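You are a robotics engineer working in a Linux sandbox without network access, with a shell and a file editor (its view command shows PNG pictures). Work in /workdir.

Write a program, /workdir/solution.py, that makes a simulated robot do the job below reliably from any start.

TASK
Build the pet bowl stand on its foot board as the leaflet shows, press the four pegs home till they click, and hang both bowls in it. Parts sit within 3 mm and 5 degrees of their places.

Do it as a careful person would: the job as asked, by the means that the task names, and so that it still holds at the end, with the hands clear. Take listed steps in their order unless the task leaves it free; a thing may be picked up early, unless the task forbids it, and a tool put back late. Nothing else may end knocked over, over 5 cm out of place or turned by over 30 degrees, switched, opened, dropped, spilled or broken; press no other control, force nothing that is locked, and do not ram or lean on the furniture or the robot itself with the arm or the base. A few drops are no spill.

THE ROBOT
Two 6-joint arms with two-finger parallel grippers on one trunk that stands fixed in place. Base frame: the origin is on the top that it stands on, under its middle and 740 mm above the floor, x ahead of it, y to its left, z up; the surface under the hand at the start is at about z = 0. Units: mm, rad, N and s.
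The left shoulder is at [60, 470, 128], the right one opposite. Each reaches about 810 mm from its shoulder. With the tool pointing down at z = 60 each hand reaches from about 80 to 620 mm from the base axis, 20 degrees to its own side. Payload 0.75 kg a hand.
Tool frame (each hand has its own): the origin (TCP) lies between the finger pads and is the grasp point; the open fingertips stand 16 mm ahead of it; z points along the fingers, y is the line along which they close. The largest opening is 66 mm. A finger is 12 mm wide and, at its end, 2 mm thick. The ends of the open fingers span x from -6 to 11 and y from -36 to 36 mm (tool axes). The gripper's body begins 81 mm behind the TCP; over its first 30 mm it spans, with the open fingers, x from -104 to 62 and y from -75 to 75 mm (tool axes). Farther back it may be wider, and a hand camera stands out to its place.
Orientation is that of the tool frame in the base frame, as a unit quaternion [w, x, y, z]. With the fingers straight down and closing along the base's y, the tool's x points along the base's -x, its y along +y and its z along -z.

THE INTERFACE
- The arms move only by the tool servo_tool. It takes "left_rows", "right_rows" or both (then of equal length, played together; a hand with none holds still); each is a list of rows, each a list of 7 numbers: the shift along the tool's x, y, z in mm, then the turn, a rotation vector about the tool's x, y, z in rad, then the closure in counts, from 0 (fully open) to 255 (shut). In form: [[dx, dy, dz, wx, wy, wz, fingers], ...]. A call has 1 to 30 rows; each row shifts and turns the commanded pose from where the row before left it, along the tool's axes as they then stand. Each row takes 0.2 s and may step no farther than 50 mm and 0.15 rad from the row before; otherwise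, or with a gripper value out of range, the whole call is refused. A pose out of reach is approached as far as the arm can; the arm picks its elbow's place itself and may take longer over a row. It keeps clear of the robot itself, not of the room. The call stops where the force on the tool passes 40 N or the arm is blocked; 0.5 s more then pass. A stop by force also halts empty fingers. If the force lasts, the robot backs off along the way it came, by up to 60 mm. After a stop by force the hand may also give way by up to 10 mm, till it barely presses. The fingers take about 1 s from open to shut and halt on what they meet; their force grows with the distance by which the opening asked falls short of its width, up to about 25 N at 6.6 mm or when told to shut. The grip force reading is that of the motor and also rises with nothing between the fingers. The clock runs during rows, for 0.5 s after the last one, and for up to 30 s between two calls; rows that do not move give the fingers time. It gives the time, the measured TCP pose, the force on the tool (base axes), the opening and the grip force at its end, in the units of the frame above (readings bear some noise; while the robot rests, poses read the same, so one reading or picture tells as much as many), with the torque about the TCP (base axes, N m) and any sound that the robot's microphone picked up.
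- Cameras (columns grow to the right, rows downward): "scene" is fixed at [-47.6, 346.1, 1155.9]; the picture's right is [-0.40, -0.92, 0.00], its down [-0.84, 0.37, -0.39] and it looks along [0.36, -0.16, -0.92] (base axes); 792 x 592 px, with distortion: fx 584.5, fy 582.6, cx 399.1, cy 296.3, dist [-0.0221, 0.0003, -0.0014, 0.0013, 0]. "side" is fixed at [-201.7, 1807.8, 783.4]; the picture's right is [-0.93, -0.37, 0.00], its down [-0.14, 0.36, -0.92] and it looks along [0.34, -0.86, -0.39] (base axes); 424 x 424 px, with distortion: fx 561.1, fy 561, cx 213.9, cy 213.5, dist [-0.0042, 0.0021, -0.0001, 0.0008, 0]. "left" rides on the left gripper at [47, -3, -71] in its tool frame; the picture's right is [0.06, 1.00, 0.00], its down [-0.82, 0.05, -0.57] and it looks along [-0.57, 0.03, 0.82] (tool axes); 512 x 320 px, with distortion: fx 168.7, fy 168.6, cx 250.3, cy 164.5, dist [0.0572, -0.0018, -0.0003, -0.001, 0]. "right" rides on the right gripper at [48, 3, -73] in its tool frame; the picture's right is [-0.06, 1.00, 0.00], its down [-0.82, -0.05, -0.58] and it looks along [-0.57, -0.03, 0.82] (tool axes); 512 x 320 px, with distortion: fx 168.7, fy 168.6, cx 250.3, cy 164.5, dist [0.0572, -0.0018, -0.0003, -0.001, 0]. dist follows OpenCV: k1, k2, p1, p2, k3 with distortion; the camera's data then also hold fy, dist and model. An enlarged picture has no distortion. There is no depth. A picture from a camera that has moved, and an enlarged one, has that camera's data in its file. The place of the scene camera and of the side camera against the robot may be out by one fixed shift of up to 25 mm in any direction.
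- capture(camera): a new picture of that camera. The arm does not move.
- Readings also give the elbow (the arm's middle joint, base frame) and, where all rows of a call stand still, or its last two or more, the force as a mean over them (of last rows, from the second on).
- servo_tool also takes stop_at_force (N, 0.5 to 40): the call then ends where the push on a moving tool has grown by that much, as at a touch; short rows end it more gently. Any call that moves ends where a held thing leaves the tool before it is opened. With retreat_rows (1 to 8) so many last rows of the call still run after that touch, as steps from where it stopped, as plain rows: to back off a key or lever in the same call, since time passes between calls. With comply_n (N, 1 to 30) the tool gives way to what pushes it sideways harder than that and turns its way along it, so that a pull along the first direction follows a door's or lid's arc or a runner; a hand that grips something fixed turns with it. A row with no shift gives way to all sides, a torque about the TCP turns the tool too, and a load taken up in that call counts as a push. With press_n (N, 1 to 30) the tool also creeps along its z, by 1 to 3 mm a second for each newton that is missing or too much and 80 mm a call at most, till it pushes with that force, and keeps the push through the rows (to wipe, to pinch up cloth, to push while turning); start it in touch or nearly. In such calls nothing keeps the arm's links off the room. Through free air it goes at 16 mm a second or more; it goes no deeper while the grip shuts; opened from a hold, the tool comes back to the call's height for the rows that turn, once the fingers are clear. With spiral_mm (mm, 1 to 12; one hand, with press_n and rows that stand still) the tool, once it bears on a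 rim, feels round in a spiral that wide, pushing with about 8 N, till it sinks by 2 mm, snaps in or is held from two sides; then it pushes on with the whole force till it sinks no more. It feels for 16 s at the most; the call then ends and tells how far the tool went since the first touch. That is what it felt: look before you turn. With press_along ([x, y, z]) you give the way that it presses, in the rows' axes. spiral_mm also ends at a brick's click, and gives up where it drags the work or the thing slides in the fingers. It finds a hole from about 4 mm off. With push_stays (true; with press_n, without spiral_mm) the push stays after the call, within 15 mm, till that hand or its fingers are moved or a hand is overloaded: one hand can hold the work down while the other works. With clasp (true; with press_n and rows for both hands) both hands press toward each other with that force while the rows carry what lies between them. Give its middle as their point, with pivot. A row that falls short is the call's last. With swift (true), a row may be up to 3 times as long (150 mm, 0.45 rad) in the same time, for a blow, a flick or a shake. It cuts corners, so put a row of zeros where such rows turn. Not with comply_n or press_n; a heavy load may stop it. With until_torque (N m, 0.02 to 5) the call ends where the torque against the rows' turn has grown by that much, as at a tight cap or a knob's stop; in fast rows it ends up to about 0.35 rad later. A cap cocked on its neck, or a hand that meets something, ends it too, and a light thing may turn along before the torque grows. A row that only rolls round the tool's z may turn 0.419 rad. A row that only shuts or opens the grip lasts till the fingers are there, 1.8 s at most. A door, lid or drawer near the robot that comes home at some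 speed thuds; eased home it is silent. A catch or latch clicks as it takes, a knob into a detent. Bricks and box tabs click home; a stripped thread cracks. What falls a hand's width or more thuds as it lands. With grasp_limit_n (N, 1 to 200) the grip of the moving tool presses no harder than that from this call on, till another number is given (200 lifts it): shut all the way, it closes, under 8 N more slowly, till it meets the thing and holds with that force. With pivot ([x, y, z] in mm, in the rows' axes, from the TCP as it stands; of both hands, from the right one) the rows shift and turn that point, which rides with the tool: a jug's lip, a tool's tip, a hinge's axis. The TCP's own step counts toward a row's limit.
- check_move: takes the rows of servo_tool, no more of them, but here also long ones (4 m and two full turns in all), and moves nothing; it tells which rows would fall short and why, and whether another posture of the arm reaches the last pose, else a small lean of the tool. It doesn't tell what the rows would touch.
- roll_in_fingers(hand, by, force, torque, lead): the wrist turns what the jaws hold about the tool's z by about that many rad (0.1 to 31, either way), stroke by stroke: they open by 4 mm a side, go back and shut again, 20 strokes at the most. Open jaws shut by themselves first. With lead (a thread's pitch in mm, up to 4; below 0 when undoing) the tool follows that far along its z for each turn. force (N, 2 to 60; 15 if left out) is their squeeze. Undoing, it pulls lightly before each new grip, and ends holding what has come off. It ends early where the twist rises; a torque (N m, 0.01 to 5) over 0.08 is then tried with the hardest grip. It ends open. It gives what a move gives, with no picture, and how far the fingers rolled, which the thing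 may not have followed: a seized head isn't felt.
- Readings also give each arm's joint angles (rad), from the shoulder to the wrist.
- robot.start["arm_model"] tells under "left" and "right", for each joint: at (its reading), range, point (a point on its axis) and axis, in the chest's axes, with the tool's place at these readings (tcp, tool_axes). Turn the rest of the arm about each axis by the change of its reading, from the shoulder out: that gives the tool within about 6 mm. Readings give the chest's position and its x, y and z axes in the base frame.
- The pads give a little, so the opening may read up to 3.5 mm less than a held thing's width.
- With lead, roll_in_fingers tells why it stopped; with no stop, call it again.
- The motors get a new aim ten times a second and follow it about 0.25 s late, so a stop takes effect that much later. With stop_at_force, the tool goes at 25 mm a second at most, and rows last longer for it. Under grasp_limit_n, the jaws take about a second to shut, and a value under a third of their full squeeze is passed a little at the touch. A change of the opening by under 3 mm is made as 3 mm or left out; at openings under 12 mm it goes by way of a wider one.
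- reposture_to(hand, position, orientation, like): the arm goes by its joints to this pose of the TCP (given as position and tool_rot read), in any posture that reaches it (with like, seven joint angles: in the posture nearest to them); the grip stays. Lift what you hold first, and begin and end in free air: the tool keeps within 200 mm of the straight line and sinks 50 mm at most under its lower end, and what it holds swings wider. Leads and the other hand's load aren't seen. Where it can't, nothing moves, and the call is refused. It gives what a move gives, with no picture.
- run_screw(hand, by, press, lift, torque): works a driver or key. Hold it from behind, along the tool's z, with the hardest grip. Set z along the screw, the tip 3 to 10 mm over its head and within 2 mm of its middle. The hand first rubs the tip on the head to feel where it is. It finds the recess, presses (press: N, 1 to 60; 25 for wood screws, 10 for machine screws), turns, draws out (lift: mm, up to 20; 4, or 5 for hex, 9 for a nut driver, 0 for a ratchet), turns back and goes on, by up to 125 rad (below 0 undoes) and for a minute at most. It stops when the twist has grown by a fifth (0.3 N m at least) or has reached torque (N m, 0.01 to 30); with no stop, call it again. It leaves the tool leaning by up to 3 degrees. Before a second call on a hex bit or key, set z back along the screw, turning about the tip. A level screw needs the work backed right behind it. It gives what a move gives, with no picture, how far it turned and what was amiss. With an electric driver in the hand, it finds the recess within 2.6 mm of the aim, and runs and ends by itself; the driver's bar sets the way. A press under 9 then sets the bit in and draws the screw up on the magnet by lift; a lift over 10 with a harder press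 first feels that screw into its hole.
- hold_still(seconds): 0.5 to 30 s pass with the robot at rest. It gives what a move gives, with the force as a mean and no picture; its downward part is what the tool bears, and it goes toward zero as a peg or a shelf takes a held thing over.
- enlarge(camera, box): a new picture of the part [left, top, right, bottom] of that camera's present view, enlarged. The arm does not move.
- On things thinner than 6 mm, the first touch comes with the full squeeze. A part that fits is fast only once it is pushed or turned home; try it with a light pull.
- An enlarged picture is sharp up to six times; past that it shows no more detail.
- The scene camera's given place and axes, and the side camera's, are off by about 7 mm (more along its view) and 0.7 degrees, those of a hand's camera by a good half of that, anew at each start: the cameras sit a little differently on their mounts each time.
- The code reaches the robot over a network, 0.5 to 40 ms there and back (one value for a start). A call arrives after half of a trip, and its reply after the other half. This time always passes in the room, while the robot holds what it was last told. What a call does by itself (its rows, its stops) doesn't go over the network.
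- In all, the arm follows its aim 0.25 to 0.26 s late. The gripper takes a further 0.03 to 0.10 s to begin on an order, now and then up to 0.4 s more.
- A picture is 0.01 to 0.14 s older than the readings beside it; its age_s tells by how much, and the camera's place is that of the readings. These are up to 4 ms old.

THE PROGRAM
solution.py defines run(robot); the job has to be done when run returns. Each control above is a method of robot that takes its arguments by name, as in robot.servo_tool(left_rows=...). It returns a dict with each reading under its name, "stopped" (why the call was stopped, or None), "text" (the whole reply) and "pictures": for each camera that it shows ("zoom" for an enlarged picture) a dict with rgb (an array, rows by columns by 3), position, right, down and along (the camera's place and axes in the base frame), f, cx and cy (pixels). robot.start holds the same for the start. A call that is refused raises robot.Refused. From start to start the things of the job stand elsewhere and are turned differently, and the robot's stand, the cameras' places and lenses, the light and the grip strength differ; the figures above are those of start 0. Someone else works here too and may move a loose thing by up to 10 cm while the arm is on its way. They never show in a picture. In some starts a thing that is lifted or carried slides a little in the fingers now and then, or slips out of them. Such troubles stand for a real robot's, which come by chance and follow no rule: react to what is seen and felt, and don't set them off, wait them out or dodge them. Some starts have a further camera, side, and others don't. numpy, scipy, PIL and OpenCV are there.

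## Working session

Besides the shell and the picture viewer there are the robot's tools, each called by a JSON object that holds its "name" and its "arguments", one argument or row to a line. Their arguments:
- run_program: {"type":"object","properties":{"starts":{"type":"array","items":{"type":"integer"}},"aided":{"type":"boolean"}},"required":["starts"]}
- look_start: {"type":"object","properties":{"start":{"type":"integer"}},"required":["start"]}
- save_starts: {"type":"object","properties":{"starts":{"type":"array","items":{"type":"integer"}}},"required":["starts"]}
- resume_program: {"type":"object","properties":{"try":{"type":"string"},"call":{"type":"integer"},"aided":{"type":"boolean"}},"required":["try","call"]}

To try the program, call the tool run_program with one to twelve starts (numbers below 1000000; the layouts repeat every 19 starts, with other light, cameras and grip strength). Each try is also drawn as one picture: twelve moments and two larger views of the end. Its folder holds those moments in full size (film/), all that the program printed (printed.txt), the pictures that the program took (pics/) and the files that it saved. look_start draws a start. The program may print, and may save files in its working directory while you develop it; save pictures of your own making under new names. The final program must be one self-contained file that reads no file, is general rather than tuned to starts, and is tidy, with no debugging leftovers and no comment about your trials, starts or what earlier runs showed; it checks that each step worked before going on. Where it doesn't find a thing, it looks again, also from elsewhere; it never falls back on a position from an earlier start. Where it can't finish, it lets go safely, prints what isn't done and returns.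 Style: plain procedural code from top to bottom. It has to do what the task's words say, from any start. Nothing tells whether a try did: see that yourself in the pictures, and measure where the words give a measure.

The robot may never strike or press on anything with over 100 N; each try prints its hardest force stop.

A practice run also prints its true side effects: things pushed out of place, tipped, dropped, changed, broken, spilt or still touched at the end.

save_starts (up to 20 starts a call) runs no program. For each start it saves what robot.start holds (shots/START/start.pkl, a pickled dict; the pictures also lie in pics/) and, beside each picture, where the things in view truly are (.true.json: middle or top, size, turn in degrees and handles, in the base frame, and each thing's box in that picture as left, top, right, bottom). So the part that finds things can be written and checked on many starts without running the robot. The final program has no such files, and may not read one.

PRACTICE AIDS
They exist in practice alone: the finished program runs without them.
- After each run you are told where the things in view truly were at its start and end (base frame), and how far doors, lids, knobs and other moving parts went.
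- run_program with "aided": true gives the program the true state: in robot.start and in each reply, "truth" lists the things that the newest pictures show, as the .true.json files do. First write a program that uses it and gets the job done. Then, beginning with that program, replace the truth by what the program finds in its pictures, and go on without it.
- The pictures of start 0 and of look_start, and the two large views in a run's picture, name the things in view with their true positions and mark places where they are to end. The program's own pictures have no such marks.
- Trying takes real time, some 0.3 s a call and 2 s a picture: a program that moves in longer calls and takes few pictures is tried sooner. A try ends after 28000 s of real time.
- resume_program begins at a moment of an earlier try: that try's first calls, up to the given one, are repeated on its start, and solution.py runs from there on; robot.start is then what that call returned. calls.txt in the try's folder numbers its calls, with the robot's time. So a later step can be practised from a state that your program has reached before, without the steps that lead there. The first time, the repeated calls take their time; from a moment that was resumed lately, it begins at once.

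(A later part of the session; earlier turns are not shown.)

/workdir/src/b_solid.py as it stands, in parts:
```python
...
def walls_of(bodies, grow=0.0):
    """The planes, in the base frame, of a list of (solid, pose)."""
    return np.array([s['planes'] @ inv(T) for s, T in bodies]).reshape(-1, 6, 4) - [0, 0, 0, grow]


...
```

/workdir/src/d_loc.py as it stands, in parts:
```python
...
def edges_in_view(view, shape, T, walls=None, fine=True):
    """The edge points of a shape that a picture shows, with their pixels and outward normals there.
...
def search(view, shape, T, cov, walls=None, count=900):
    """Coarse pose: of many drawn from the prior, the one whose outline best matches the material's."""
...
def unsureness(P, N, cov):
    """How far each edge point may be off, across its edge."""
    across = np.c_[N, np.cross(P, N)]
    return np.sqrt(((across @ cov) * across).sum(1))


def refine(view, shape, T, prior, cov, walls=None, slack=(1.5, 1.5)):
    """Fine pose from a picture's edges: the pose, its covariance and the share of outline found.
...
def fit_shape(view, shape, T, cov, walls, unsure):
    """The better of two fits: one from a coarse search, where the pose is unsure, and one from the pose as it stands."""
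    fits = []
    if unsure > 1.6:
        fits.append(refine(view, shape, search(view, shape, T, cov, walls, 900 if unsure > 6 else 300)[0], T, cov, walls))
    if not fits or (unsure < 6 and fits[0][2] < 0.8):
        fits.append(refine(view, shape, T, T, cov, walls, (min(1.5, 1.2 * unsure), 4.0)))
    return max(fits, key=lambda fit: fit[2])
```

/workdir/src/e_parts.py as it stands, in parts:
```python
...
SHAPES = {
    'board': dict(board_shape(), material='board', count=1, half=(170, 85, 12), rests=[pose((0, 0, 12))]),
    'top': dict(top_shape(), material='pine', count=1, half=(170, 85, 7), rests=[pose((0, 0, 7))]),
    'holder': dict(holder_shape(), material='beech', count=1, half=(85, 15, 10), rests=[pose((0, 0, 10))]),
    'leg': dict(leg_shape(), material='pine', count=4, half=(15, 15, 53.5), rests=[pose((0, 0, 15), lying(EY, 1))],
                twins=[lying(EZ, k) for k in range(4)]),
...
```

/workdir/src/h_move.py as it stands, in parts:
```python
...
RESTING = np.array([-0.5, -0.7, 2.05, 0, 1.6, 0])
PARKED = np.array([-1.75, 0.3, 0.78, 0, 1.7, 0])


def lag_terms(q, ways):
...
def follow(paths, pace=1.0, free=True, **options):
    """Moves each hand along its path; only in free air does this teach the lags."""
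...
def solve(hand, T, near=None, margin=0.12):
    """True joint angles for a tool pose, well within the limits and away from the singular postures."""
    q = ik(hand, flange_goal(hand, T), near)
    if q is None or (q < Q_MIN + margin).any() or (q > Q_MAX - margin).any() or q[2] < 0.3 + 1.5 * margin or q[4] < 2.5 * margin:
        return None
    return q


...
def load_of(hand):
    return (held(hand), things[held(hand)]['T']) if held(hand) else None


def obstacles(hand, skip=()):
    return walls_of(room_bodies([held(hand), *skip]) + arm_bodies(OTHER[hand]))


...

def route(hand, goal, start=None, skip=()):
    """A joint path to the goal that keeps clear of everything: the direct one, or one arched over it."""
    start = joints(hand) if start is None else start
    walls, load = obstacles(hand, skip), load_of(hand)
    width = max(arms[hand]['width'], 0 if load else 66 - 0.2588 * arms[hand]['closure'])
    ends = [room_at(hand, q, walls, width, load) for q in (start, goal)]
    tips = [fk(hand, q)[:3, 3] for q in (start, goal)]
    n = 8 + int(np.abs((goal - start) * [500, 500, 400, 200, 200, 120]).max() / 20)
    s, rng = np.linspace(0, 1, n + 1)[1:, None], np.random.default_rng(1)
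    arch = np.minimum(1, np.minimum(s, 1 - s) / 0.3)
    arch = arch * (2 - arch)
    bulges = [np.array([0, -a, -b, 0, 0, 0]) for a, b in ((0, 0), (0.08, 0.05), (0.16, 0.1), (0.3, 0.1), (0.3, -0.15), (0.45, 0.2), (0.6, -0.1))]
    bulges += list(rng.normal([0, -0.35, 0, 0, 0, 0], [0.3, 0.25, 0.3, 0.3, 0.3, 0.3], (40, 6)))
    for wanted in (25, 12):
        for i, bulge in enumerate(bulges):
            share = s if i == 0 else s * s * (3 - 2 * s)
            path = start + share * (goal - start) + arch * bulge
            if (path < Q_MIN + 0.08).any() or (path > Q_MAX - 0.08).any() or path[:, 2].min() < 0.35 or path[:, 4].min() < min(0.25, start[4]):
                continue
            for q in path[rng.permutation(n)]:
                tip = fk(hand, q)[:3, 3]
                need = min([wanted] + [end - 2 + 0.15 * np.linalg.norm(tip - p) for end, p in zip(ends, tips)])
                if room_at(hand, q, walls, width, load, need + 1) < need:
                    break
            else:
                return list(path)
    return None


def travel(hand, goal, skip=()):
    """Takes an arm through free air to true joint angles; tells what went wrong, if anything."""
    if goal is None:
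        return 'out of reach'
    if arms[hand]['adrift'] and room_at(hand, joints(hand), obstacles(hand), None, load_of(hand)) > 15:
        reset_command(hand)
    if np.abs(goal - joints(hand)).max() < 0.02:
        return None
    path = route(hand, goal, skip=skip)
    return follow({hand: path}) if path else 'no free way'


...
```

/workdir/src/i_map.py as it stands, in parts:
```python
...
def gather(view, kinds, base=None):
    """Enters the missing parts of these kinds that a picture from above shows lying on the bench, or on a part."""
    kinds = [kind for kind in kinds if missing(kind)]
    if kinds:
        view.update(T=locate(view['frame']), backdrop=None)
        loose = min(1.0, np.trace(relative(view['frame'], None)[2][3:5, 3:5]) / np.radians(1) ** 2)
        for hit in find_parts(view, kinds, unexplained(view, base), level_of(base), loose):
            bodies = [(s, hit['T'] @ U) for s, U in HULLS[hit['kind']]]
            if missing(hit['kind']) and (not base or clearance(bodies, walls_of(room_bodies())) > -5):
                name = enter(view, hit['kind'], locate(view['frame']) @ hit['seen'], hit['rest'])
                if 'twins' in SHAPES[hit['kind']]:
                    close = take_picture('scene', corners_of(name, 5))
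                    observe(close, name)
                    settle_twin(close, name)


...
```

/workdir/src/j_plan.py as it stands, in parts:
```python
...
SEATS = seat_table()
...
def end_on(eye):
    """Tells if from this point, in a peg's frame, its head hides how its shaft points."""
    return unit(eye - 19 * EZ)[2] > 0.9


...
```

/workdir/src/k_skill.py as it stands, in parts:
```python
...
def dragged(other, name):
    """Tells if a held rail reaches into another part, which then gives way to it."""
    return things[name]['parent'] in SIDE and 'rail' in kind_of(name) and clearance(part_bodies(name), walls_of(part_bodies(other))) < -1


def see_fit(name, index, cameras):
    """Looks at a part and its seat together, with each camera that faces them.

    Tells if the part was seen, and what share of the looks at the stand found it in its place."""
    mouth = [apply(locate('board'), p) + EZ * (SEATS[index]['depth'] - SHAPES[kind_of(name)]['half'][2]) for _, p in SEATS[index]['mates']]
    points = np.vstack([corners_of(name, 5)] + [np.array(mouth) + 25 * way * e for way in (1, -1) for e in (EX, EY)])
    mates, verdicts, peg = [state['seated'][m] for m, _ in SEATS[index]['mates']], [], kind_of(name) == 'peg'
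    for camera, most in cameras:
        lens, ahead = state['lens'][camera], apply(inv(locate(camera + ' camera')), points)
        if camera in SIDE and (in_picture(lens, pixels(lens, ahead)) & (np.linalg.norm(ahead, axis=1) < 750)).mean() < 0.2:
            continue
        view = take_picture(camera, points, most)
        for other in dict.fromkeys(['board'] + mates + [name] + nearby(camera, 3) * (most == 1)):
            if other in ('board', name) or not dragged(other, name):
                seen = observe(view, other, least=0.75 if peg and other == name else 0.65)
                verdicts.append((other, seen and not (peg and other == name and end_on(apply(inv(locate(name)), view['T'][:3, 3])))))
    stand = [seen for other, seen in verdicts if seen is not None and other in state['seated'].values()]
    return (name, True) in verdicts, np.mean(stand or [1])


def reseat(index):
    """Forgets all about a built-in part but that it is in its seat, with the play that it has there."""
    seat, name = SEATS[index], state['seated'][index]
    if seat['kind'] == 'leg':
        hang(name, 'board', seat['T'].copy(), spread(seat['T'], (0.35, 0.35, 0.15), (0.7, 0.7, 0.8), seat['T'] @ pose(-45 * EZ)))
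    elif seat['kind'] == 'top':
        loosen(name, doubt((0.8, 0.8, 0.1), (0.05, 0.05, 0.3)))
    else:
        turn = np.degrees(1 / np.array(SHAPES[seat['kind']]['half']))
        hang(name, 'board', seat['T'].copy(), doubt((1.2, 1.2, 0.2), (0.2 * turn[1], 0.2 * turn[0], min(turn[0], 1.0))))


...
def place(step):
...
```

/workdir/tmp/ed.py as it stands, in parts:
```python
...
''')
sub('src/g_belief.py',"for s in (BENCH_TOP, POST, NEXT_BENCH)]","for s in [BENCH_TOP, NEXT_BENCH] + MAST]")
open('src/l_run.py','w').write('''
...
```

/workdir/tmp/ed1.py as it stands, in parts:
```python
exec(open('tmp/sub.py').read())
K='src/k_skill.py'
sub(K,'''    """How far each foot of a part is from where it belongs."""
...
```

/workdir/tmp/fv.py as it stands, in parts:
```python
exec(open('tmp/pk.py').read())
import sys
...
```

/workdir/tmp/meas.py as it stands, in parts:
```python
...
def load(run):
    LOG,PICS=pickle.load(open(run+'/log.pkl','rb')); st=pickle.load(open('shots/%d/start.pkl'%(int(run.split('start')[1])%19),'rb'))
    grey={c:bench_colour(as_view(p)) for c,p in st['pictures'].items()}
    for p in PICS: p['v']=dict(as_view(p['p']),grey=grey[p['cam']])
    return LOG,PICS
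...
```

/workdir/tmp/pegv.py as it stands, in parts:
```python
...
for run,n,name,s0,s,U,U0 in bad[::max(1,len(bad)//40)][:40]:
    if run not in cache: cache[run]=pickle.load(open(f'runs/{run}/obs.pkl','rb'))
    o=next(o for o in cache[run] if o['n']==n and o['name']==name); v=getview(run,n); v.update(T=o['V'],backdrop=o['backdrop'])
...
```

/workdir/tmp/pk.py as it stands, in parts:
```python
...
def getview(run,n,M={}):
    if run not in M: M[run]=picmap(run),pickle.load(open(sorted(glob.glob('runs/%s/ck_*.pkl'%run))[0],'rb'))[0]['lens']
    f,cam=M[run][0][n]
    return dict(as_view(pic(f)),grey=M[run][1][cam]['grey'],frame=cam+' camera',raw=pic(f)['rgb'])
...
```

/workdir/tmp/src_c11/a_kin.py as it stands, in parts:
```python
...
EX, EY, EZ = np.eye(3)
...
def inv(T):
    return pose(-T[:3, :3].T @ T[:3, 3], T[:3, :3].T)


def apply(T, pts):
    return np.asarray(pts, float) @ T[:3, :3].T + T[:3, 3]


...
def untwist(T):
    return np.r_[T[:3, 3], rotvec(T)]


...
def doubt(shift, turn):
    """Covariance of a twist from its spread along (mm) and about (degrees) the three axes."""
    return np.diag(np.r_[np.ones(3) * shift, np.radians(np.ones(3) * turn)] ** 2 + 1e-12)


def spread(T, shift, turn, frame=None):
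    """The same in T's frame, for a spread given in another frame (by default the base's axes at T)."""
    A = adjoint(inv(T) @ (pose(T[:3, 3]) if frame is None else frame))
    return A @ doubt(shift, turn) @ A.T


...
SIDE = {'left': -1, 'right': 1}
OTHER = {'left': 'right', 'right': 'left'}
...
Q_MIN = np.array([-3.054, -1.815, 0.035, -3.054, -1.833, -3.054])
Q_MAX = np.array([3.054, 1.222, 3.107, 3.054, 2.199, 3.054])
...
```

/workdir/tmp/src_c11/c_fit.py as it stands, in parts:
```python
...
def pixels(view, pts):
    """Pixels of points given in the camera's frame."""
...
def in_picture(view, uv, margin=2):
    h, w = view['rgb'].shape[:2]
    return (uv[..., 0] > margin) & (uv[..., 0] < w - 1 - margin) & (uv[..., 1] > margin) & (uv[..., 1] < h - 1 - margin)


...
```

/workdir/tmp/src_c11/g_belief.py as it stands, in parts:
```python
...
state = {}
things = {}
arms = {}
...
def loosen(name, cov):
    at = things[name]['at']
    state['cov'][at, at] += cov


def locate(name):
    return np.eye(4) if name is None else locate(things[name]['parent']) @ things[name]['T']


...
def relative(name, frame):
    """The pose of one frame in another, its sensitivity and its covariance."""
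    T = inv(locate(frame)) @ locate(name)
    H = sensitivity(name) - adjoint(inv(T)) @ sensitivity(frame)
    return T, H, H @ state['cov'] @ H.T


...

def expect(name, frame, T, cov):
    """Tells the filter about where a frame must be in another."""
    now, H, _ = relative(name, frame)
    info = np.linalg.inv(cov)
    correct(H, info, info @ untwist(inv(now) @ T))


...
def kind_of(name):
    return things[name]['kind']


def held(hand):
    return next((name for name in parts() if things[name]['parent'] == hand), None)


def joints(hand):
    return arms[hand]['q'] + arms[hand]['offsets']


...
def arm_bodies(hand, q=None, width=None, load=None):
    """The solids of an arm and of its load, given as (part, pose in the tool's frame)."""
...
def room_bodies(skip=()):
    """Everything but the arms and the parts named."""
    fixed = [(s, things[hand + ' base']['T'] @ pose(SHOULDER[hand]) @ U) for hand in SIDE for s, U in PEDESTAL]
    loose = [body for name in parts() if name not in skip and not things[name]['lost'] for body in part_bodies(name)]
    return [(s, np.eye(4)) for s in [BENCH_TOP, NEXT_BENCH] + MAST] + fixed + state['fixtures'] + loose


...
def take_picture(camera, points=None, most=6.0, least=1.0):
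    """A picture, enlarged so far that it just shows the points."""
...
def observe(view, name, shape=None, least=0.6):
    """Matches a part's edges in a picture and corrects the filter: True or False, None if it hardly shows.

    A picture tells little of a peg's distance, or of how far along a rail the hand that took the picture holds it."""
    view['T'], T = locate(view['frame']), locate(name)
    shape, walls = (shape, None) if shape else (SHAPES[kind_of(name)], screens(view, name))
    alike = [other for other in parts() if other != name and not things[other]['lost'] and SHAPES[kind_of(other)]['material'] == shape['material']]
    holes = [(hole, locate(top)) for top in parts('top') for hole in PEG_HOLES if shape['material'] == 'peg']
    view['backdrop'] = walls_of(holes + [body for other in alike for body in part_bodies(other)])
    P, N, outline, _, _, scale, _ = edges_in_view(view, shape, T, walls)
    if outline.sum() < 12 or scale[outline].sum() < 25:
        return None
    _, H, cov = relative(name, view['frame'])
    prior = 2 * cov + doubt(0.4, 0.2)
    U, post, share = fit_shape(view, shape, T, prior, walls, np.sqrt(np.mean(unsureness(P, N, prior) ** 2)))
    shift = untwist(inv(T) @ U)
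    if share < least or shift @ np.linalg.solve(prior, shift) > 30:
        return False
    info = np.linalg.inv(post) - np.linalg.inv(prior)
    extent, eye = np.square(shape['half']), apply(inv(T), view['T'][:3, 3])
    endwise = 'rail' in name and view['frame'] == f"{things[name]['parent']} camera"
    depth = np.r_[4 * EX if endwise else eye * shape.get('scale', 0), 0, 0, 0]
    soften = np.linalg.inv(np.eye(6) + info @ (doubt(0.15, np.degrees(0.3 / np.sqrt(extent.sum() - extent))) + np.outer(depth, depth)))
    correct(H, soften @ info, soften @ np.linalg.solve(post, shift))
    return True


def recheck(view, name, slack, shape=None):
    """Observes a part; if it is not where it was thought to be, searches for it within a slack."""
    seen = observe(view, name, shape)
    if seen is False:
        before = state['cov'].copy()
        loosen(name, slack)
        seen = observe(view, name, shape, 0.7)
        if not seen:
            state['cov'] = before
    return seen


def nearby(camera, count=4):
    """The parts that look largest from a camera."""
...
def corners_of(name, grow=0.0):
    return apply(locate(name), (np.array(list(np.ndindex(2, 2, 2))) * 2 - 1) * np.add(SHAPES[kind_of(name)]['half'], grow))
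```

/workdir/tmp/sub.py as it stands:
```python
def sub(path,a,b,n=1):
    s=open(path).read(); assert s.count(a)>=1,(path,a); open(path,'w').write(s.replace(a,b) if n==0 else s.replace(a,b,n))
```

```bash
cd /workdir && for p in 221:108:122 223:108:122 226:113:127 222:392:404 209:1183:1200; do IFS=: read r a b <<< $p; echo == $r; awk -v a=$a -v b=$b '$1>=a && $1<=b' runs/037_start$r/dbg.txt | grep -E "obs .*(leg|board|bowl 2)|inspect|letgo|astray|feel" | sed 's/  */ /g' | cut -c1-150 | head -24; done
```

```text
== 221
108 138 obs scene board True 1.00 [ 0.4 -0.7 -0. -0. -0. 0. ] prior [0.3 0.4 0.2 0.1 0.1 0.1]
108 138 obs scene leg 3 True 1.00 [ 0.4 -0.2 -0. -0. -0.1 -0.2] prior [0.3 0.3 0.4 0.2 0.2 0.3]
110 140 obs right board False 0.52 [ 0. 0. 0.1 0.1 -0.1 -0. ] prior [0.3 0.3 0.3 0.1 0.1 0.1]
110 140 obs right leg 3 True 0.74 [-0.7 -0.4 -0.3 -0.3 -0. -0.2] prior [1.6 0.3 0.8 0.2 4. 0.4]
111 140 obs left board True 0.93 [ 0.5 0.1 -0.2 -0. 0. -0. ] prior [0.2 0.2 0.3 0.1 0.1 0.1]
111 140 obs left leg 3 True 0.98 [ 0.2 0. 0.2 -0. -0.1 -0. ] prior [0.5 0.1 0.4 0.1 0.4 0.4]
111 140 letgo [[-0.4 0.1 0.7]] [-0.1 0. 0.2] F [5.6, -4.7, 1.7]
115 145 obs right board False 0.53 [ 0.1 -0.1 0. 0.1 -0.1 -0. ] prior [0.8 0.8 0.3 0.1 0.1 0.3]
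115 145 obs right leg 3 True 0.71 [-0.7 0.1 -4. 1.5 -6.3 -0.2] prior [1.3 1.4 1.5 1.5 5. 2. ]
116 145 obs left board True 0.87 [ 0.2 0.2 0. -0.1 0.2 0. ] prior [1.2 1.3 1. 0.3 0.2 0.3]
116 145 obs left leg 3 False 0.44 [ 0.2 0.8 -0.1 -0.4 -0.1 0.1] prior [0.8 0.6 0.6 0.4 0.5 0.8]
117 145 obs scene board True 1.00 [-0. -0.5 -0. 0. -0.1 0.2] prior [0.3 0.4 0.2 0.1 0.1 0.1]
117 145 obs scene leg 3 False 0.35 [-0. 0.4 0. -0.2 0.6 0.4] prior [0.7 0.3 0.4 0.3 0.4 0.8]
117 145 inspect True [[5.4 1.4 -2.8]] [ 1.4 -6.2 -0.1] sd [0.7 0.4 0.4 0.3 0.4 0.8]
120 145 astray leg 3 4 -> True 
== 223
108 141 obs left leg 4 True 0.96 [ 0.3 0. 0.2 0.1 -0.8 -0.1] prior [1.7 0.1 1.5 0.2 2. 0.5]
108 141 obs left board True 0.87 [ 0.1 0.2 -0.4 -0.1 0.1 0.1] prior [2.2 2.2 1. 0.2 0.2 0.7]
109 141 obs right board False 0.32 [-0.1 -0.5 -0.2 0.2 -0.1 -0.2] prior [0.5 0.6 0.3 0.1 0.1 0.2]
109 141 obs right leg 4 True 0.92 [-0.9 0.1 -0.2 0.1 -0.2 -0.4] prior [0.4 0.5 0.5 0.2 0.3 0.4]
110 141 obs left board True 0.88 [ 0.1 0. 0.4 -0.1 -0.1 -0. ] prior [0.2 0.2 0.2 0.1 0.1 0.1]
110 141 obs left leg 4 True 0.97 [ 0.1 0. 0. 0.1 0.1 -0.1] prior [0.2 0.1 0.2 0.1 0.2 0.4]
111 141 obs scene board True 1.00 [ 0.5 -0.1 -0.1 -0. -0. -0.1] prior [0.3 0.3 0.3 0.1 0.1 0.1]
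111 141 letgo [[0.1 -0.3 0.1]] [ 0.4 -0.5 0.4] F [6.3, -9.1, 5.5]
115 146 obs right board False 0.59 [-0.3 -1.1 -0.3 0. 0.1 -0.4] prior [0.8 0.8 0.3 0.1 0.1 0.3]
115 146 obs right leg 4 True 0.86 [-8.7 0.7 2.5 -0.1 0.1 -2.2] prior [1.3 1.4 1. 1.5 3.8 2. ]
116 146 obs left board True 0.97 [ 2.4 -0.3 0.2 -0.1 -0. 0.3] prior [1.2 1.3 1. 0.3 0.2 0.3]
116 146 obs left leg 4 False 0.25 [ 0.7 -0.7 -0.3 0.3 0.2 0.9] prior [0.6 0.6 0.5 0.4 0.4 0.8]
117 146 obs scene board True 0.91 [ 1.1 -0.1 -0.2 0. -0.1 -0.1] prior [0.4 0.3 0.3 0.1 0.1 0.1]
117 146 obs scene leg 4 False 0.42 [ 0.3 -0.3 -0. -0.1 0.1 1.1] prior [0.5 0.3 0.4 0.3 0.4 0.8]
117 146 inspect True [[-6.9 0.3 2.0]] [-0.1 -0. -1.8] sd [0.5 0.4 0.3 0.3 0.4 0.8]
120 146 astray leg 4 1 -> True 
== 226
113 149 obs left board True 0.95 [ 0.2 0. -0.2 -0.1 -0. -0. ] prior [0.3 0.3 0.4 0.1 0.1 0.1]
113 149 obs left leg 2 True 0.98 [-0.5 0. 0.3 -0.2 -0.1 0.3] prior [0.5 0.1 0.4 0.1 0.4 0.4]
115 151 obs right board True 0.83 [ 0.2 0.1 0.2 0. -0.1 -0.1] prior [0.3 0.2 0.3 0.1 0.1 0.1]
115 151 obs right leg 2 True 0.91 [ 0.7 0.2 0.7 -0.1 1.2 -0.3] prior [1.6 0.3 0.8 0.2 4. 0.5]
116 151 obs left board True 0.95 [-0.2 -0.2 0.2 -0. 0.1 0. ] prior [0.3 0.3 0.3 0.1 0.1 0.1]
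116 151 obs left leg 2 True 0.98 [-0.5 0. 0. 0. -0.5 0.1] prior [0.5 0.1 0.4 0.2 0.4 0.4]
116 151 letgo [[-1.1 0.1 0.1]] [-0. 0.8 -0.1] F [1.7, -4.0, 3.8]
120 155 obs right board True 0.96 [ 0.4 0. 0.1 0. -0.1 -0.1] prior [0.7 0.7 0.3 0.1 0.1 0.2]
120 155 obs right leg 2 True 0.84 [ 0.5 0.1 2.5 0.6 -6.5 0.6] prior [1.1 1. 1.1 1.5 4.3 2. ]
121 155 obs left board True 0.96 [-0.2 0.5 -0.5 0. -0. 0. ] prior [1.1 1.2 1. 0.3 0.2 0.3]
121 155 obs left leg 2 False 0.51 [ 1.6 0.2 0.4 -0.3 1. -0.5] prior [0.8 0.4 0.7 0.4 0.5 0.8]
122 155 obs scene board True 0.87 [ 0. -0.1 -0. -0. -0.1 0.2] prior [0.3 0.3 0.3 0.1 0.1 0.1]
122 155 inspect True [[5.8 0.7 2.6]] [ 0.6 -6.5 0.6] sd [0.7 0.3 0.5 0.3 0.5 0.8]
125 155 astray leg 2 4 -> True 
== 222
392 493 obs left board True 0.88 [-0. 0.2 -0.1 0.1 -0.1 0. ] prior [0.2 0.3 0.3 0.1 0.1 0.1]
392 493 obs left leg 3 True 0.98 [-0.7 0.5 0.5 0.3 2.7 0.5] prior [1.3 0.4 0.8 0.2 4. 0.5]
393 493 obs right board False 0.56 [ 0.7 -0.3 -0. -0.2 0.1 0.4] prior [0.4 0.4 0.5 0.1 0.1 0.1]
393 493 obs right leg 3 True 0.87 [-0. -0.1 0.3 0.5 -0.2 0.1] prior [0.4 0.1 0.4 0.2 0.4 0.4]
395 494 obs left board True 0.82 [ 0.1 0.1 -0.1 0.2 -0.1 0.2] prior [0.2 0.3 0.3 0.1 0.1 0.1]
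395 494 obs left leg 3 True 0.99 [-0.4 0.1 0.3 -0.2 1.8 0.7] prior [1.3 0.3 0.8 0.2 4. 0.4]
396 494 obs right board False 0.58 [ 1.1 -0.5 -0.9 -0.6 0.1 0.5] prior [0.4 0.4 0.5 0.1 0.1 0.1]
396 494 obs right leg 3 True 0.89 [ 0. -0.1 0. 0. -0.3 0.2] prior [0.3 0.1 0.3 0.2 0.4 0.4]
396 494 letgo [[1.7 -4.5 1.0]] [0.7 0.8 0.2] F [2.5, 3.5, 2.9]
400 499 obs left board True 0.76 [ 0.3 0. -0. 0.2 -0. 0.4] prior [0.7 0.7 0.3 0.1 0.1 0.3]
400 499 obs left leg 3 True 0.98 [ 1.5 -5.5 -0.3 -0.1 0.5 1.1] prior [1.1 1.2 1.7 1.5 5. 2. ]
401 499 obs right board False 0.48 [ 0.6 -2.5 0.5 -0.3 -0.1 0.5] prior [1.1 1.4 1.2 0.3 0.3 0.3]
401 499 obs right leg 3 True 0.93 [ 0.4 -0.1 -0.1 -0. -0.7 -0.1] prior [1. 1. 0.9 0.4 0.4 0.8]
402 499 obs scene board False 0.61 [ 0.6 0.3 -0.1 0.1 -0. 0.4] prior [0.4 0.6 0.2 0.1 0. 0.2]
402 499 obs scene leg 3 True 1.00 [ 0.2 -0.1 -0. -0. 0. -0.3] prior [0.2 0.3 0.3 0.3 0.3 0.6]
402 499 inspect True [[1.2 -3.8 0.5]] [-0.1 0.2 0.5] sd [0.4 0.6 0.2 0.2 0.2 0.5]
== 209
1184 1304 obs left bowl 2 True 0.97 [ 1. -0.4 -0.1 -0.2 0.4 -0. ] prior [0.8 0.8 0.3 0.2 0.2 1.8]
1185 1304 obs scene bowl 2 True 0.67 [ 0.3 -0.1 0.1 -0.1 0.1 -0. ] prior [0.3 0.3 0.2 0.2 0.2 1.8]
1187 1306 obs left bowl 2 True 1.00 [ 1. -1. -0. -0. 0.1 -0. ] prior [0.8 0.8 0.2 0.2 0.2 1.8]
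1188 1306 obs scene bowl 2 True 0.73 [ 0.1 0.2 0. -0.1 0. 0. ] prior [0.2 0.3 0.2 0.2 0.2 1.8]
1192 1311 obs right bowl 2 False 0.64 [ 0.8 -0.4 -1.9 0.2 0.7 -0. ] prior [2.1 2.2 4. 3. 3.6 1.8]
1193 1311 obs left bowl 2 True 0.91 [-0.2 -1.2 -3.5 1.1 2.2 -0. ] prior [2.1 2.1 4. 3. 3.6 1.8]
1194 1311 obs scene bowl 2 True 0.81 [ 0.3 0.6 -0.2 -0.4 0.1 0. ] prior [0.4 0.4 0.5 0.7 0.6 1.8]
1194 1311 inspect True [[-1.2 -0.5 -4.2] [-1.1 -0.5 -1.0] [-1.1 -0.5 0.9] [-1.1 -0.5 -2.3]] [ 0.7 2.5 -0. ] sd [0.7 0.7 0.5 0.4 0.5 1.8]
1194 1311 astray bowl 2 16 -> True 
```

```bash
cd /workdir && awk '$1>=370 && $1<=392' runs/037_start222/dbg.txt | grep -E "obs .*(leg|board)|inspect|letgo|astray|feel|REPLY|dip|out " | sed 's/  */ /g' | cut -c1-190 | head -50
```

```text
372 461 dip 7.8 [[2.3 0.6 16.8]] [ 0.3 -0.5 -0.2] F [-7.6, -7.2, 3.6]
373 462 dip 4.5 [[2.4 0.3 16.8]] [ 0.3 -0.5 -0.2] F [-5.3, -4.7, 2.7]
374 462 obs left board True 1.00 [ 0. -0.1 0.1 -0.1 0. -0.1] prior [0.3 0.3 0.4 0.1 0.1 0.1]
374 462 obs left leg 3 True 0.97 [-0.2 0.1 0.5 -0.2 0.2 0.5] prior [1.7 0.5 0.8 0.2 4. 0.4]
375 462 obs right board True 0.86 [-0.1 -0.2 0. -0. -0. 0. ] prior [0.4 0.4 0.5 0.1 0.1 0.1]
375 462 obs right leg 3 True 0.99 [ 0.2 -0. -0.1 -0.1 -0.2 0. ] prior [0.4 0.1 0.4 0.1 0.4 0.4]
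375 462 out [1] 0 [[2.2 0.4 17.3]] [ 0.2 -0.3 -0. ]
376 462 REPLY servo_tool ['the right tool went since the first touch: [-2.1, 7.6, -8.7]', 'stopped in row 2 (right hand): it sank and bears again, or is held from two sides; the commanded po
377 481 feel 5 6 None 18.2 s [[11.7 1.4 8.5]] [ 1. -1. -0.5] F [-11.1, -9.4, 0.2]
378 481 obs right leg 3 True 0.97 [-2.9 -0.3 4.3 -1.1 9.8 0.4] prior [1.7 0.1 1.5 0.2 2. 0.4]
378 481 obs right board True 0.80 [ 0.3 0.1 0.4 -0. -0.1 -0. ] prior [2.2 2.2 0.9 0.2 0.2 0.7]
379 481 obs left board True 1.00 [ 0.1 -0.2 0.1 -0. 0.1 -0. ] prior [0.5 0.5 0.3 0.1 0.1 0.2]
379 481 obs left leg 3 True 0.99 [ 0.1 -0.4 0.3 -0.3 -0.1 0.7] prior [0.4 0.4 0.5 0.2 0.4 0.4]
380 481 obs right board True 0.80 [-0.2 0. -0.2 -0. 0.1 0. ] prior [0.2 0.2 0.3 0.1 0.1 0.1]
380 481 obs right leg 3 True 0.97 [-0.1 -0.1 0. -0.6 0.3 0.3] prior [0.2 0.1 0.2 0.1 0.2 0.4]
381 481 obs scene board True 1.00 [ 0.4 0.1 -0.1 -0. 0. 0. ] prior [0.3 0.3 0.2 0.1 0. 0.1]
381 481 obs scene leg 3 True 1.00 [ 0.2 -0.4 0. -0. -0.1 0. ] prior [0.2 0.3 0.3 0.2 0.2 0.3]
383 485 obs left board True 0.98 [ 0. -0.1 0. -0.1 0. -0. ] prior [0.3 0.3 0.3 0.1 0.1 0.1]
383 485 obs left leg 3 True 1.00 [-1.3 0.7 1. 0.2 6. 0.2] prior [1.4 0.4 0.8 0.2 4. 0.4]
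384 485 obs right board False 0.63 [-0.4 0. -0.2 -0. 0.1 0. ] prior [0.4 0.4 0.5 0.1 0.1 0.1]
384 485 obs right leg 3 True 0.99 [-0.2 0.1 0.1 0.1 0.1 -0.1] prior [0.4 0.1 0.4 0.2 0.4 0.4]
384 485 out [0] 0 [[-0.4 -0.6 11.3]] [ 0.7 4.9 -0.1]
386 488 obs left board True 0.96 [ 0.3 -0.5 0.1 -0.1 0. 0.2] prior [0.2 0.3 0.3 0.1 0.1 0.1]
386 488 obs left leg 3 True 1.00 [-0.9 0.6 1.1 0.4 5.5 0.1] prior [1.4 0.4 0.8 0.2 4. 0.4]
387 488 obs right board False 0.47 [-0. -0.4 -0.1 -0. 0.1 0.1] prior [0.4 0.4 0.5 0.1 0.1 0.1]
387 488 obs right leg 3 True 0.84 [-0.3 0.1 -0.1 0.4 -0.1 0.1] prior [0.4 0.1 0.4 0.2 0.4 0.4]
387 488 out [0] 0 [[0.0 -1.6 10.3]] [ 0.7 4. -0.1]
389 490 obs left board True 0.94 [ 0.4 -0.6 0.2 -0.1 -0. 0.3] prior [0.2 0.3 0.3 0.1 0.1 0.1]
389 490 obs left leg 3 True 1.00 [-0.7 0.7 0.4 0.2 3.9 0.3] prior [1.4 0.4 0.8 0.2 4. 0.5]
390 490 obs right board False 0.58 [ 0.2 -0.5 0.2 -0. 0.1 0.3] prior [0.4 0.4 0.5 0.1 0.1 0.1]
390 490 obs right leg 3 True 0.86 [ 0. -0.1 0.2 0.3 0.2 0.1] prior [0.4 0.1 0.4 0.2 0.4 0.4]
390 490 out [0] 0 [[0.4 -1.8 7.7]] [1. 2.8 0. ]
392 493 obs left board True 0.88 [-0. 0.2 -0.1 0.1 -0.1 0. ] prior [0.2 0.3 0.3 0.1 0.1 0.1]
392 493 obs left leg 3 True 0.98 [-0.7 0.5 0.5 0.3 2.7 0.5] prior [1.3 0.4 0.8 0.2 4. 0.5]
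```

```bash
cd /workdir && cp -r src tmp/src_c12 && cat > tmp/t.py <<'E'
exec(open('tmp/pk.py').read())
import sys
for run in sorted(r[5:] for r in glob.glob('runs/037_*')):
    O=[o for o in pickle.load(open(f'runs/{run}/obs.pkl','rb')) if o['n']>60 and 'finger' not in o['name'] and o['U'] is not None and o['name']!='board']
    for o in O:
        prior=2*o['C']+doubt(.4,.2); s=untwist(inv(o['T'])@o['U']); chi=s@np.linalg.solve(prior,s)
        if chi<4 or o['share']<.65: continue
        sh=SHAPES[o['name'].rstrip(' 1234')]
        try: v=getview(run,o['n'])
        except KeyError: continue
        v.update(T=o['V'],backdrop=o['backdrop'])
        P,N,*_=edges_in_view(v,sh,o['T'],o['walls']); un=np.sqrt(np.mean(unsureness(P,N,prior)**2))
        if un<1.6 or un>8: continue
        U,post,share=refine(v,sh,o['T'],o['T'],prior,o['walls'],(min(1.5,1.2*un),4.0))
        s2=untwist(inv(o['T'])@U); chi2=s2@np.linalg.solve(prior,s2); d=np.linalg.norm(apply(U,P)-apply(o['U'],P),axis=1).max()
        if d>1.5: print(run[-3:],o['n'],o['frame'][:5],o['name'],'un %.1f old %.2f chi %.0f | new %.2f chi %.0f | d %.1f'%(un,o['share'],chi,share,chi2,d),'SWITCH' if share-.01*chi2>o['share']-.01*chi else '',flush=True)
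E
time python3 tmp/t.py
```

```text
numpy/_core/fromnumeric.py:3860: RuntimeWarning: Mean of empty slice.
  return _methods._mean(a, axis=axis, dtype=dtype,
numpy/_core/_methods.py:144: RuntimeWarning: invalid value encountered in scalar divide
  ret = ret.dtype.type(ret / rcount)
Traceback (most recent call last):
  File "/workdir/tmp/t.py", line 15, in <module>
    s2=untwist(inv(o['T'])@U); chi2=s2@np.linalg.solve(prior,s2); d=np.linalg.norm(apply(U,P)-apply(o['U'],P),axis=1).max()
                                                                    ~~~~~~~~~~~~~~~~~~~~~~~~~~~~~~~~~~~~~~~~~~~~~~~~~~~~~^^
ValueError: zero-size array to reduction operation maximum which has no identity

real	0m1.849s
user	0m0.907s
sys	0m0.210s
```

```bash
cd /workdir && cat src/x_dev.py | sed -n 1,75p | cut -c1-260
```

```text
# ================================================================ DEV ONLY
import pickle, time, os, sys, traceback, copy
np.set_printoptions(suppress=True, linewidth=200, precision=1)
DEV = dict(calls=[], n=0, out=None, t0=time.process_time(), w0=time.time())
def log(*a):
    if DEV['out'] is None: DEV['out'] = open('dbg.txt', 'w')
    print('%3d %5.0f' % (DEV['n'], state['reply']['t'] if state else 0), *a, file=DEV['out'], flush=True)
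def tw(T):
    x = untwist(T); return np.r_[x[:3], np.degrees(x[3:])]
def sd(C):
    x = np.sqrt(np.abs(np.diag(C))); return np.r_[x[:3], np.degrees(x[3:])]
class Rec:
    def __init__(s, robot): s.r = robot; s.start = robot.start; s.Refused = robot.Refused
    def __getattr__(s, k):
        def f(**kw):
            r = getattr(s.r, k)(**kw); DEV['n'] += 1
            DEV['calls'].append((k, kw, {a: b if a != 'pictures' else {c: {x: y for x, y in p.items() if x != 'rgb'} for c, p in b.items()} for a, b in r.items()}))
            if 'text' in r and not r.get('pictures'):
                head = [l for l in r['text'].split('\n') if not l.startswith(('t:', 'left', 'right', 'chest', 'stops so', 'truth'))]
                if head and k != "check_move": log('REPLY', k, head)
            if r.get('truth'): DEV['truth'] = r['truth']
            return r
        return f
def overlay(view, shape, T, colour, walls=None):
    k = 2 if view['rgb'].shape[1] <= 512 else 1
    if 'dbg' not in view:
        view['dbg'] = cv2.resize(view['rgb'].clip(0, 255).astype(np.uint8), None, fx=k, fy=k); view['n'] = DEV['n']
    for u in edges_in_view(view, shape, T, walls)[3]:
        x, y = np.round((u + .5) * k - .5).astype(int); view["dbg"][y:y + 2, x:x + 2] = colour
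    os.makedirs('dbg', exist_ok=True); cv2.imwrite('dbg/%03d.jpg' % view['n'], view['dbg'][..., ::-1], [cv2.IMWRITE_JPEG_QUALITY, 92, cv2.IMWRITE_JPEG_SAMPLING_FACTOR, cv2.IMWRITE_JPEG_SAMPLING_FACTOR_444])
_observe, _fit = observe, fit_shape
def fit_shape(view, shape, T, cov, walls, *a):
    r = _fit(view, shape, T, cov, walls, *a); DEV['fit'] = (r, walls, shape); return r
def observe(view, name, *a, **k):
    DEV['fit'] = None; X, _, C = relative(name, view['frame']); T = locate(name); V = locate(view['frame'])
    ok = _observe(view, name, *a, **k)
    if DEV['fit']:
        (U, post, share), walls, shape = DEV['fit']; v = dict(view, T=V)
        if not ok: overlay(v, shape, T, (255, 0, 255), walls)
        overlay(v, shape, U, (0, 0, 255) if ok else (255, 0, 0), walls); view['dbg'], view['n'] = v['dbg'], v['n']
        DEV.setdefault('obs', []).append(dict(n=DEV['n'], name=name, frame=view['frame'], V=V, T=T, C=C, walls=walls, backdrop=view.get('backdrop'), ok=ok, U=U, share=share))
        log('   obs', view['frame'][:5], name, ok, '%.2f' % share, tw(inv(T) @ U), 'prior', sd(C))
    return ok
def checkpoint(tag):
    pickle.dump(({k: v for k, v in state.items() if k != 'robot'}, things, arms, DEV['n']), open('ck_%d.pkl' % DEV['n'], 'wb')); log('CHECKPOINT', tag)
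def restore(robot, path):
    s, t, a, DEV['n'] = pickle.load(open(path, 'rb'))
    for d, e in ((state, s), (things, t), (arms, a)): d.clear(); d.update(e)
    state['robot'] = robot; state.setdefault('clicks', 0); [things[n].setdefault('handled', 0) for n in parts()]
    if 'left_position' in robot.start: note_reply(robot.start)
def report():
    for n in parts(): log('  part', n, locate(n)[:3, 3], locate(n)[2, :3], things[n]['parent'], 'LOST' if things[n]['lost'] else '')
    for h in SIDE: log('  arm', h, np.degrees(arms[h]['offsets']), 'base', tw(inv(pose(SHOULDER[h])) @ things[h + ' base']['T'] @ pose(SHOULDER[h])), 'mount', tw(inv(arms[h]['mount']) @ things[h + ' camera']['T']), 'lag', (arms[h]['lag'] * 1e3).round().astype(
def traced(name):
    f = globals()[name]
    def g(*a, **k):
        t = time.process_time(); r = f(*a, **k)
        short = lambda x: x if isinstance(x, (str, bool, int, type(None))) else round(float(x), 1) if isinstance(x, (float, np.floating)) else bool(x) if isinstance(x, np.bool_) else '.'
        log(name, *[short(x) for x in a], '->', short(r), 'cpu %.1f' % (time.process_time() - t) if time.process_time() - t > .5 else ''); return r
    globals()[name] = g
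job = run
def run(robot):
    robot = Rec(robot)
    try:
        main(robot)
    except Enough:
        pass
    except Exception:
        log(traceback.format_exc()); print(traceback.format_exc()[-600:])
    finally:
        pickle.dump(DEV['calls'], open('calls.pkl', 'wb')); pickle.dump(DEV.get('obs', []), open('obs.pkl', 'wb'))
        if state: report(); checkpoint('end')
        print('seated', len(state.get('seated', ())) - 1, 'cpu %.0f wall %.0f' % (time.process_time() - DEV['t0'], time.time() - DEV['w0']))
```

```bash
cd /workdir && sed -i 's/        if un<1.6 or un>8: continue/        if not len(P) or un<1.6 or un>8: continue/' tmp/t.py && time python3 tmp/t.py 2>/dev/null
```

```text
209 696 left  top un 4.8 old 0.99 chi 11 | new 0.44 chi 5 | d 20.2 
209 698 left  top un 4.5 old 0.97 chi 17 | new 0.55 chi 13 | d 29.8 
209 1148 left  bowl 2 un 3.9 old 0.79 chi 10 | new 0.71 chi 8 | d 1.9 
211 371 right long rail 2 un 1.8 old 0.94 chi 53 | new 0.36 chi 2 | d 7.1 
211 373 scene long rail 2 un 1.6 old 0.89 chi 5 | new 0.80 chi 1 | d 6.2 
211 380 right long rail 2 un 5.9 old 0.96 chi 24 | new 0.92 chi 5 | d 6.6 SWITCH
211 816 right leg 2 un 1.7 old 0.90 chi 12 | new 1.00 chi 0 | d 5.8 SWITCH
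211 1256 right bowl 2 un 1.8 old 0.69 chi 18 | new 0.54 chi 2 | d 5.6 SWITCH
214 72 left  end rail 1 un 1.8 old 1.00 chi 8 | new 0.78 chi 2 | d 8.9 
214 80 left  end rail 1 un 4.3 old 0.95 chi 17 | new 0.94 chi 17 | d 2.4 
214 113 left  leg 2 un 2.1 old 0.91 chi 46 | new 0.54 chi 11 | d 13.4 
214 113 left  bowl 2 un 2.5 old 1.00 chi 12 | new 0.12 chi 1 | d 6.6 
214 115 right leg 2 un 2.0 old 1.00 chi 13 | new 0.75 chi 4 | d 9.5 
214 130 left  long rail 2 un 1.9 old 0.94 chi 19 | new 0.92 chi 1 | d 7.2 SWITCH
214 158 right leg 2 un 2.4 old 0.84 chi 4 | new 0.77 chi 0 | d 3.0 
214 178 left  leg 3 un 1.7 old 0.88 chi 16 | new 0.58 chi 18 | d 2.5 
214 449 scene long rail 1 un 1.7 old 0.96 chi 5 | new 0.81 chi 1 | d 6.2 
214 485 right long rail 1 un 2.7 old 0.97 chi 9 | new 0.99 chi 9 | d 1.6 SWITCH
214 657 right cross rail un 3.0 old 0.80 chi 16 | new 0.83 chi 1 | d 4.6 SWITCH
216 395 scene long rail 2 un 1.7 old 0.83 chi 9 | new 0.93 chi 1 | d 6.6 SWITCH
216 420 right long rail 2 un 6.1 old 0.88 chi 21 | new 0.90 chi 7 | d 5.4 SWITCH
218 453 right long rail 2 un 6.6 old 0.88 chi 8 | new 0.86 chi 10 | d 2.2 
221 115 right leg 3 un 2.7 old 0.71 chi 5 | new 0.66 chi 1 | d 7.3 
222 378 right leg 3 un 1.8 old 0.97 chi 25 | new 0.71 chi 11 | d 8.1 
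222 400 left  leg 3 un 3.3 old 0.98 chi 11 | new 0.50 chi 28 | d 8.0 
222 518 left  long rail 2 un 6.3 old 0.97 chi 7 | new 0.96 chi 7 | d 1.6 
222 523 left  long rail 2 un 2.6 old 0.98 chi 5 | new 0.95 chi 6 | d 2.8 
222 753 left  end rail 2 un 2.0 old 0.98 chi 7 | new 0.99 chi 9 | d 3.3 
223 115 right leg 4 un 2.4 old 0.86 chi 25 | new 0.96 chi 1 | d 8.3 SWITCH
224 148 left  leg 1 un 1.8 old 0.89 chi 6 | new 0.99 chi 0 | d 5.6 SWITCH
224 499 left  long rail 1 un 6.1 old 0.99 chi 8 | new 0.99 chi 9 | d 3.0 
225 394 right long rail 1 un 3.1 old 0.93 chi 5 | new 0.98 chi 6 | d 2.9 SWITCH
227 77 right leg 3 un 2.1 old 1.00 chi 12 | new 0.25 chi 2 | d 8.9 
227 697 right cross rail un 3.0 old 0.78 chi 7 | new 0.65 chi 1 | d 4.4 
227 705 right cross rail un 2.4 old 0.93 chi 13 | new 0.95 chi 20 | d 2.2 
real	0m32.331s
user	0m22.058s
sys	0m1.231s
```

```bash
cd /workdir && cat > tmp/e.py <<'E'
from sub import sub
sub('src/d_loc.py','''    """The better of two fits: one from a coarse search, where the pose is unsure, and one from the pose as it stands."""
    fits = []
    if unsure > 1.6:
        fits.append(refine(view, shape, search(view, shape, T, cov, walls, 900 if unsure > 6 else 300)[0], T, cov, walls))
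    if not fits or (unsure < 6 and fits[0][2] < 0.8):
        fits.append(refine(view, shape, T, T, cov, walls, (min(1.5, 1.2 * unsure), 4.0)))
    return max(fits, key=lambda fit: fit[2])''','''    """The better of two fits: one from a coarse search, where the pose is unsure, and one from the pose as it stands."""
    fits, merit = [], lambda fit: fit[2] - 0.01 * surprise(T, fit[0], cov)
    if unsure > 1.6:
        fits.append(refine(view, shape, search(view, shape, T, cov, walls, 900 if unsure > 6 else 300)[0], T, cov, walls))
    if not fits or (unsure < 6.5 and merit(fits[0]) < 0.88):
        fits.append(refine(view, shape, T, T, cov, walls, (min(1.5, 1.2 * unsure), 4.0)))
    return max(fits, key=merit)''')
sub('src/d_loc.py','''def fit_shape(''','''def surprise(T, U, cov):
    """The square of how many standard deviations U lies from T."""
    shift = untwist(inv(T) @ U)
    return shift @ np.linalg.solve(cov + 1e-12 * np.eye(6), shift)


def fit_shape(''')
sub('src/g_belief.py','''    shift = untwist(inv(T) @ U)
    if share < least or shift @ np.linalg.solve(prior, shift) > 30:''','''    if share < least or surprise(T, U, prior) > 30:''')
sub('src/g_belief.py','soften @ np.linalg.solve(post, shift))','soften @ np.linalg.solve(post, untwist(inv(T) @ U)))')
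sub('src/g_belief.py','''def expect(''','''def snapshot():
    return state['cov'].copy(), {name: thing['T'] for name, thing in things.items()}, {hand: arm['offsets'] for hand, arm in arms.items()}


def go_back(cov, poses, offsets):
    """Puts the filter back to a snapshot."""
    state['cov'] = cov.copy()
    for name, T in poses.items():
        things[name]['T'] = T
    for hand in SIDE:
        arms[hand]['offsets'] = offsets[hand]


def expect(''')
sub('src/g_belief.py','''def recheck(view, name, slack, shape=None):
    """Observes a part; if it is not where it was thought to be, searches for it within a slack."""
    seen = observe(view, name, shape)
    if seen is False:
        before = state['cov'].copy()
        loosen(name, slack)
        seen = observe(view, name, shape, 0.7)
        if not seen:
            state['cov'] = before
    return seen''','''def recheck(view, name, slack, shape=None, least=0.6):
    """Observes a part; if it is not where it was thought to be, searches for it within a slack."""
    seen = observe(view, name, shape, least)
    if seen is False:
        before = snapshot()
        loosen(name, slack)
        seen = observe(view, name, shape, least + 0.1)
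        if not seen:
            go_back(*before)
    return seen''')
sub('src/h_move.py','''    for wanted in (25, 12):
        for i, bulge in enumerate(bulges):
            share = s if i == 0 else s * s * (3 - 2 * s)
            path = start + share * (goal - start) + arch * bulge
            if (path < Q_MIN + 0.08).any() or (path > Q_MAX - 0.08).any() or path[:, 2].min() < 0.35 or path[:, 4].min() < min(0.25, start[4]):
                continue''','''    low, high = np.min([Q_LOW, start, goal], 0) - 1e-6, np.max([Q_MAX - 0.14, start, goal], 0) + 1e-6
    for wanted in (25, 12):
        for i, bulge in enumerate(bulges):
            share = s if i == 0 else s * s * (3 - 2 * s)
            path = start + share * (goal - start) + arch * bulge
            if (path < low).any() or (path > high).any():
                continue''')
sub('src/h_move.py','''PARKED = np.array([-1.75, 0.3, 0.78, 0, 1.7, 0])
''','''PARKED = np.array([-1.75, 0.3, 0.78, 0, 1.7, 0])
Q_LOW = np.maximum(Q_MIN + 0.1, [-9, -9, 0.35, -9, 0.25, -9])
''')
sub('src/h_move.py','''    path = route(hand, goal, skip=skip)
    return follow({hand: path}) if path else 'no free way\'''','''    path = route(hand, goal)
    if not path and min(np.abs(RESTING - q).max() for q in (joints(hand), goal)) > 0.2 and not travel(hand, RESTING):
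        path = route(hand, goal)
    return follow({hand: path}) if path else 'no free way\'''')
sub('src/h_move.py','def travel(hand, goal, skip=()):','def travel(hand, goal):')
sub('src/h_move.py','''def route(hand, goal, start=None, skip=()):
    """A joint path to the goal that keeps clear of everything: the direct one, or one arched over it."""
    start = joints(hand) if start is None else start
    walls, load = obstacles(hand, skip), load_of(hand)''','''def route(hand, goal):
    """A joint path to the goal that keeps clear of everything: the direct one, or one arched over it."""
    start, walls, load = joints(hand), obstacles(hand), load_of(hand)''')
sub('src/h_move.py','''def obstacles(hand, skip=()):
    return walls_of(room_bodies([held(hand), *skip]) + arm_bodies(OTHER[hand]))''','''def obstacles(hand):
    return walls_of(room_bodies([held(hand)]) + arm_bodies(OTHER[hand]))''')
s=open('src/k_skill.py').read()
a=s.index('def see_fit('); b=s.index('def reseat(')
s=s[:a]+'''def board_slack(shift):
    return spread(locate('board'), (shift, shift, 0), (0, 0, shift / 3))


def judge(view, name, index):
    """Observes the board, the parts that make a seat and the part for it; in a wide picture, others too. Lists which were found."""
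    verdicts, mates = [], [state['seated'][m] for m, _ in SEATS[index]['mates']]
    for other in dict.fromkeys(['board'] + mates + [name] + view['others']):
        if other == 'board' and kind_of(name) == 'leg':
            verdicts.append((other, recheck(view, other, board_slack(3), None, 0.68)))
        elif other == name and kind_of(name) == 'peg':
            seen = observe(view, name, least=0.75)
            verdicts.append((name, None if seen and end_on(apply(inv(locate(name)), view['T'][:3, 3])) else seen))
        elif other in ('board', name) or not dragged(other, name):
            verdicts.append((other, observe(view, other, least=0.65)))
    return verdicts


def see_fit(name, index, cameras):
    """Looks at a part and its seat together, with each camera that faces them; where they disagree, each gets the first word in turn.

    Tells if the part was seen, and what share of the looks at the stand found it in its place."""
    mouth = [apply(locate('board'), p) + EZ * (SEATS[index]['depth'] - SHAPES[kind_of(name)]['half'][2]) for _, p in SEATS[index]['mates']]
    points = np.vstack([corners_of(name, 5)] + [np.array(mouth) + 25 * way * e for way in (1, -1) for e in (EX, EY)])
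    views, outcomes, before = [], [], snapshot()
    for camera, most in cameras:
        lens, ahead = state['lens'][camera], apply(inv(locate(camera + ' camera')), points)
        if camera not in SIDE or (in_picture(lens, pixels(lens, ahead)) & (np.linalg.norm(ahead, axis=1) < 750)).mean() >= 0.2:
            views.append(dict(take_picture(camera, points, most), others=nearby(camera, 3) * (most == 1)))
    was, _, cov = relative(name, 'board')
    for first in range(max(1, len(views))):
        go_back(*before)
        verdicts = [verdict for view in views[first:] + views[:first] for verdict in judge(view, name, index)]
        found, missed = (verdicts.count((name, seen)) for seen in (True, False))
        outcomes.append((found - 0.01 * surprise(was, relative(name, 'board')[0], 2 * cov + doubt(0.4, 0.2)), snapshot(), verdicts))
        if not (found and missed and np.linalg.norm(apply(relative(name, 'board')[0] @ inv(was), apply(was, CUBE * SHAPES[kind_of(name)]['half'])) - apply(was, CUBE * SHAPES[kind_of(name)]['half']), axis=1).max() > 2):
            break
    _, after, verdicts = max(outcomes, key=lambda outcome: outcome[0])
    go_back(*after)
    stand = [seen for other, seen in verdicts if seen is not None and other in state['seated'].values()]
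    return (name, True) in verdicts, np.mean(stand or [1])


'''+s[b:]
open('src/k_skill.py','w').write(s)
E
PYTHONPATH=tmp python3 tmp/e.py; grep -n "skip=\|route(\|obstacles(" src/*.py tmp/sim.py | cut -c1-160
```

```text
src/g_belief.py:135:def room_bodies(skip=()):
src/h_move.py:184:def obstacles(hand):
src/h_move.py:201:def route(hand, goal):
src/h_move.py:203:    start, walls, load = joints(hand), obstacles(hand), load_of(hand)
src/h_move.py:234:    if arms[hand]['adrift'] and room_at(hand, joints(hand), obstacles(hand), None, load_of(hand)) > 15:
src/h_move.py:238:    path = route(hand, goal)
src/h_move.py:240:        path = route(hand, goal)
src/h_move.py:247:    paths = {hand: route(hand, posture) for hand in hands if not arms[hand]['adrift']}
src/i_map.py:159:    rng, walls, best = np.random.default_rng(len(avoid)), obstacles(hand), None
```

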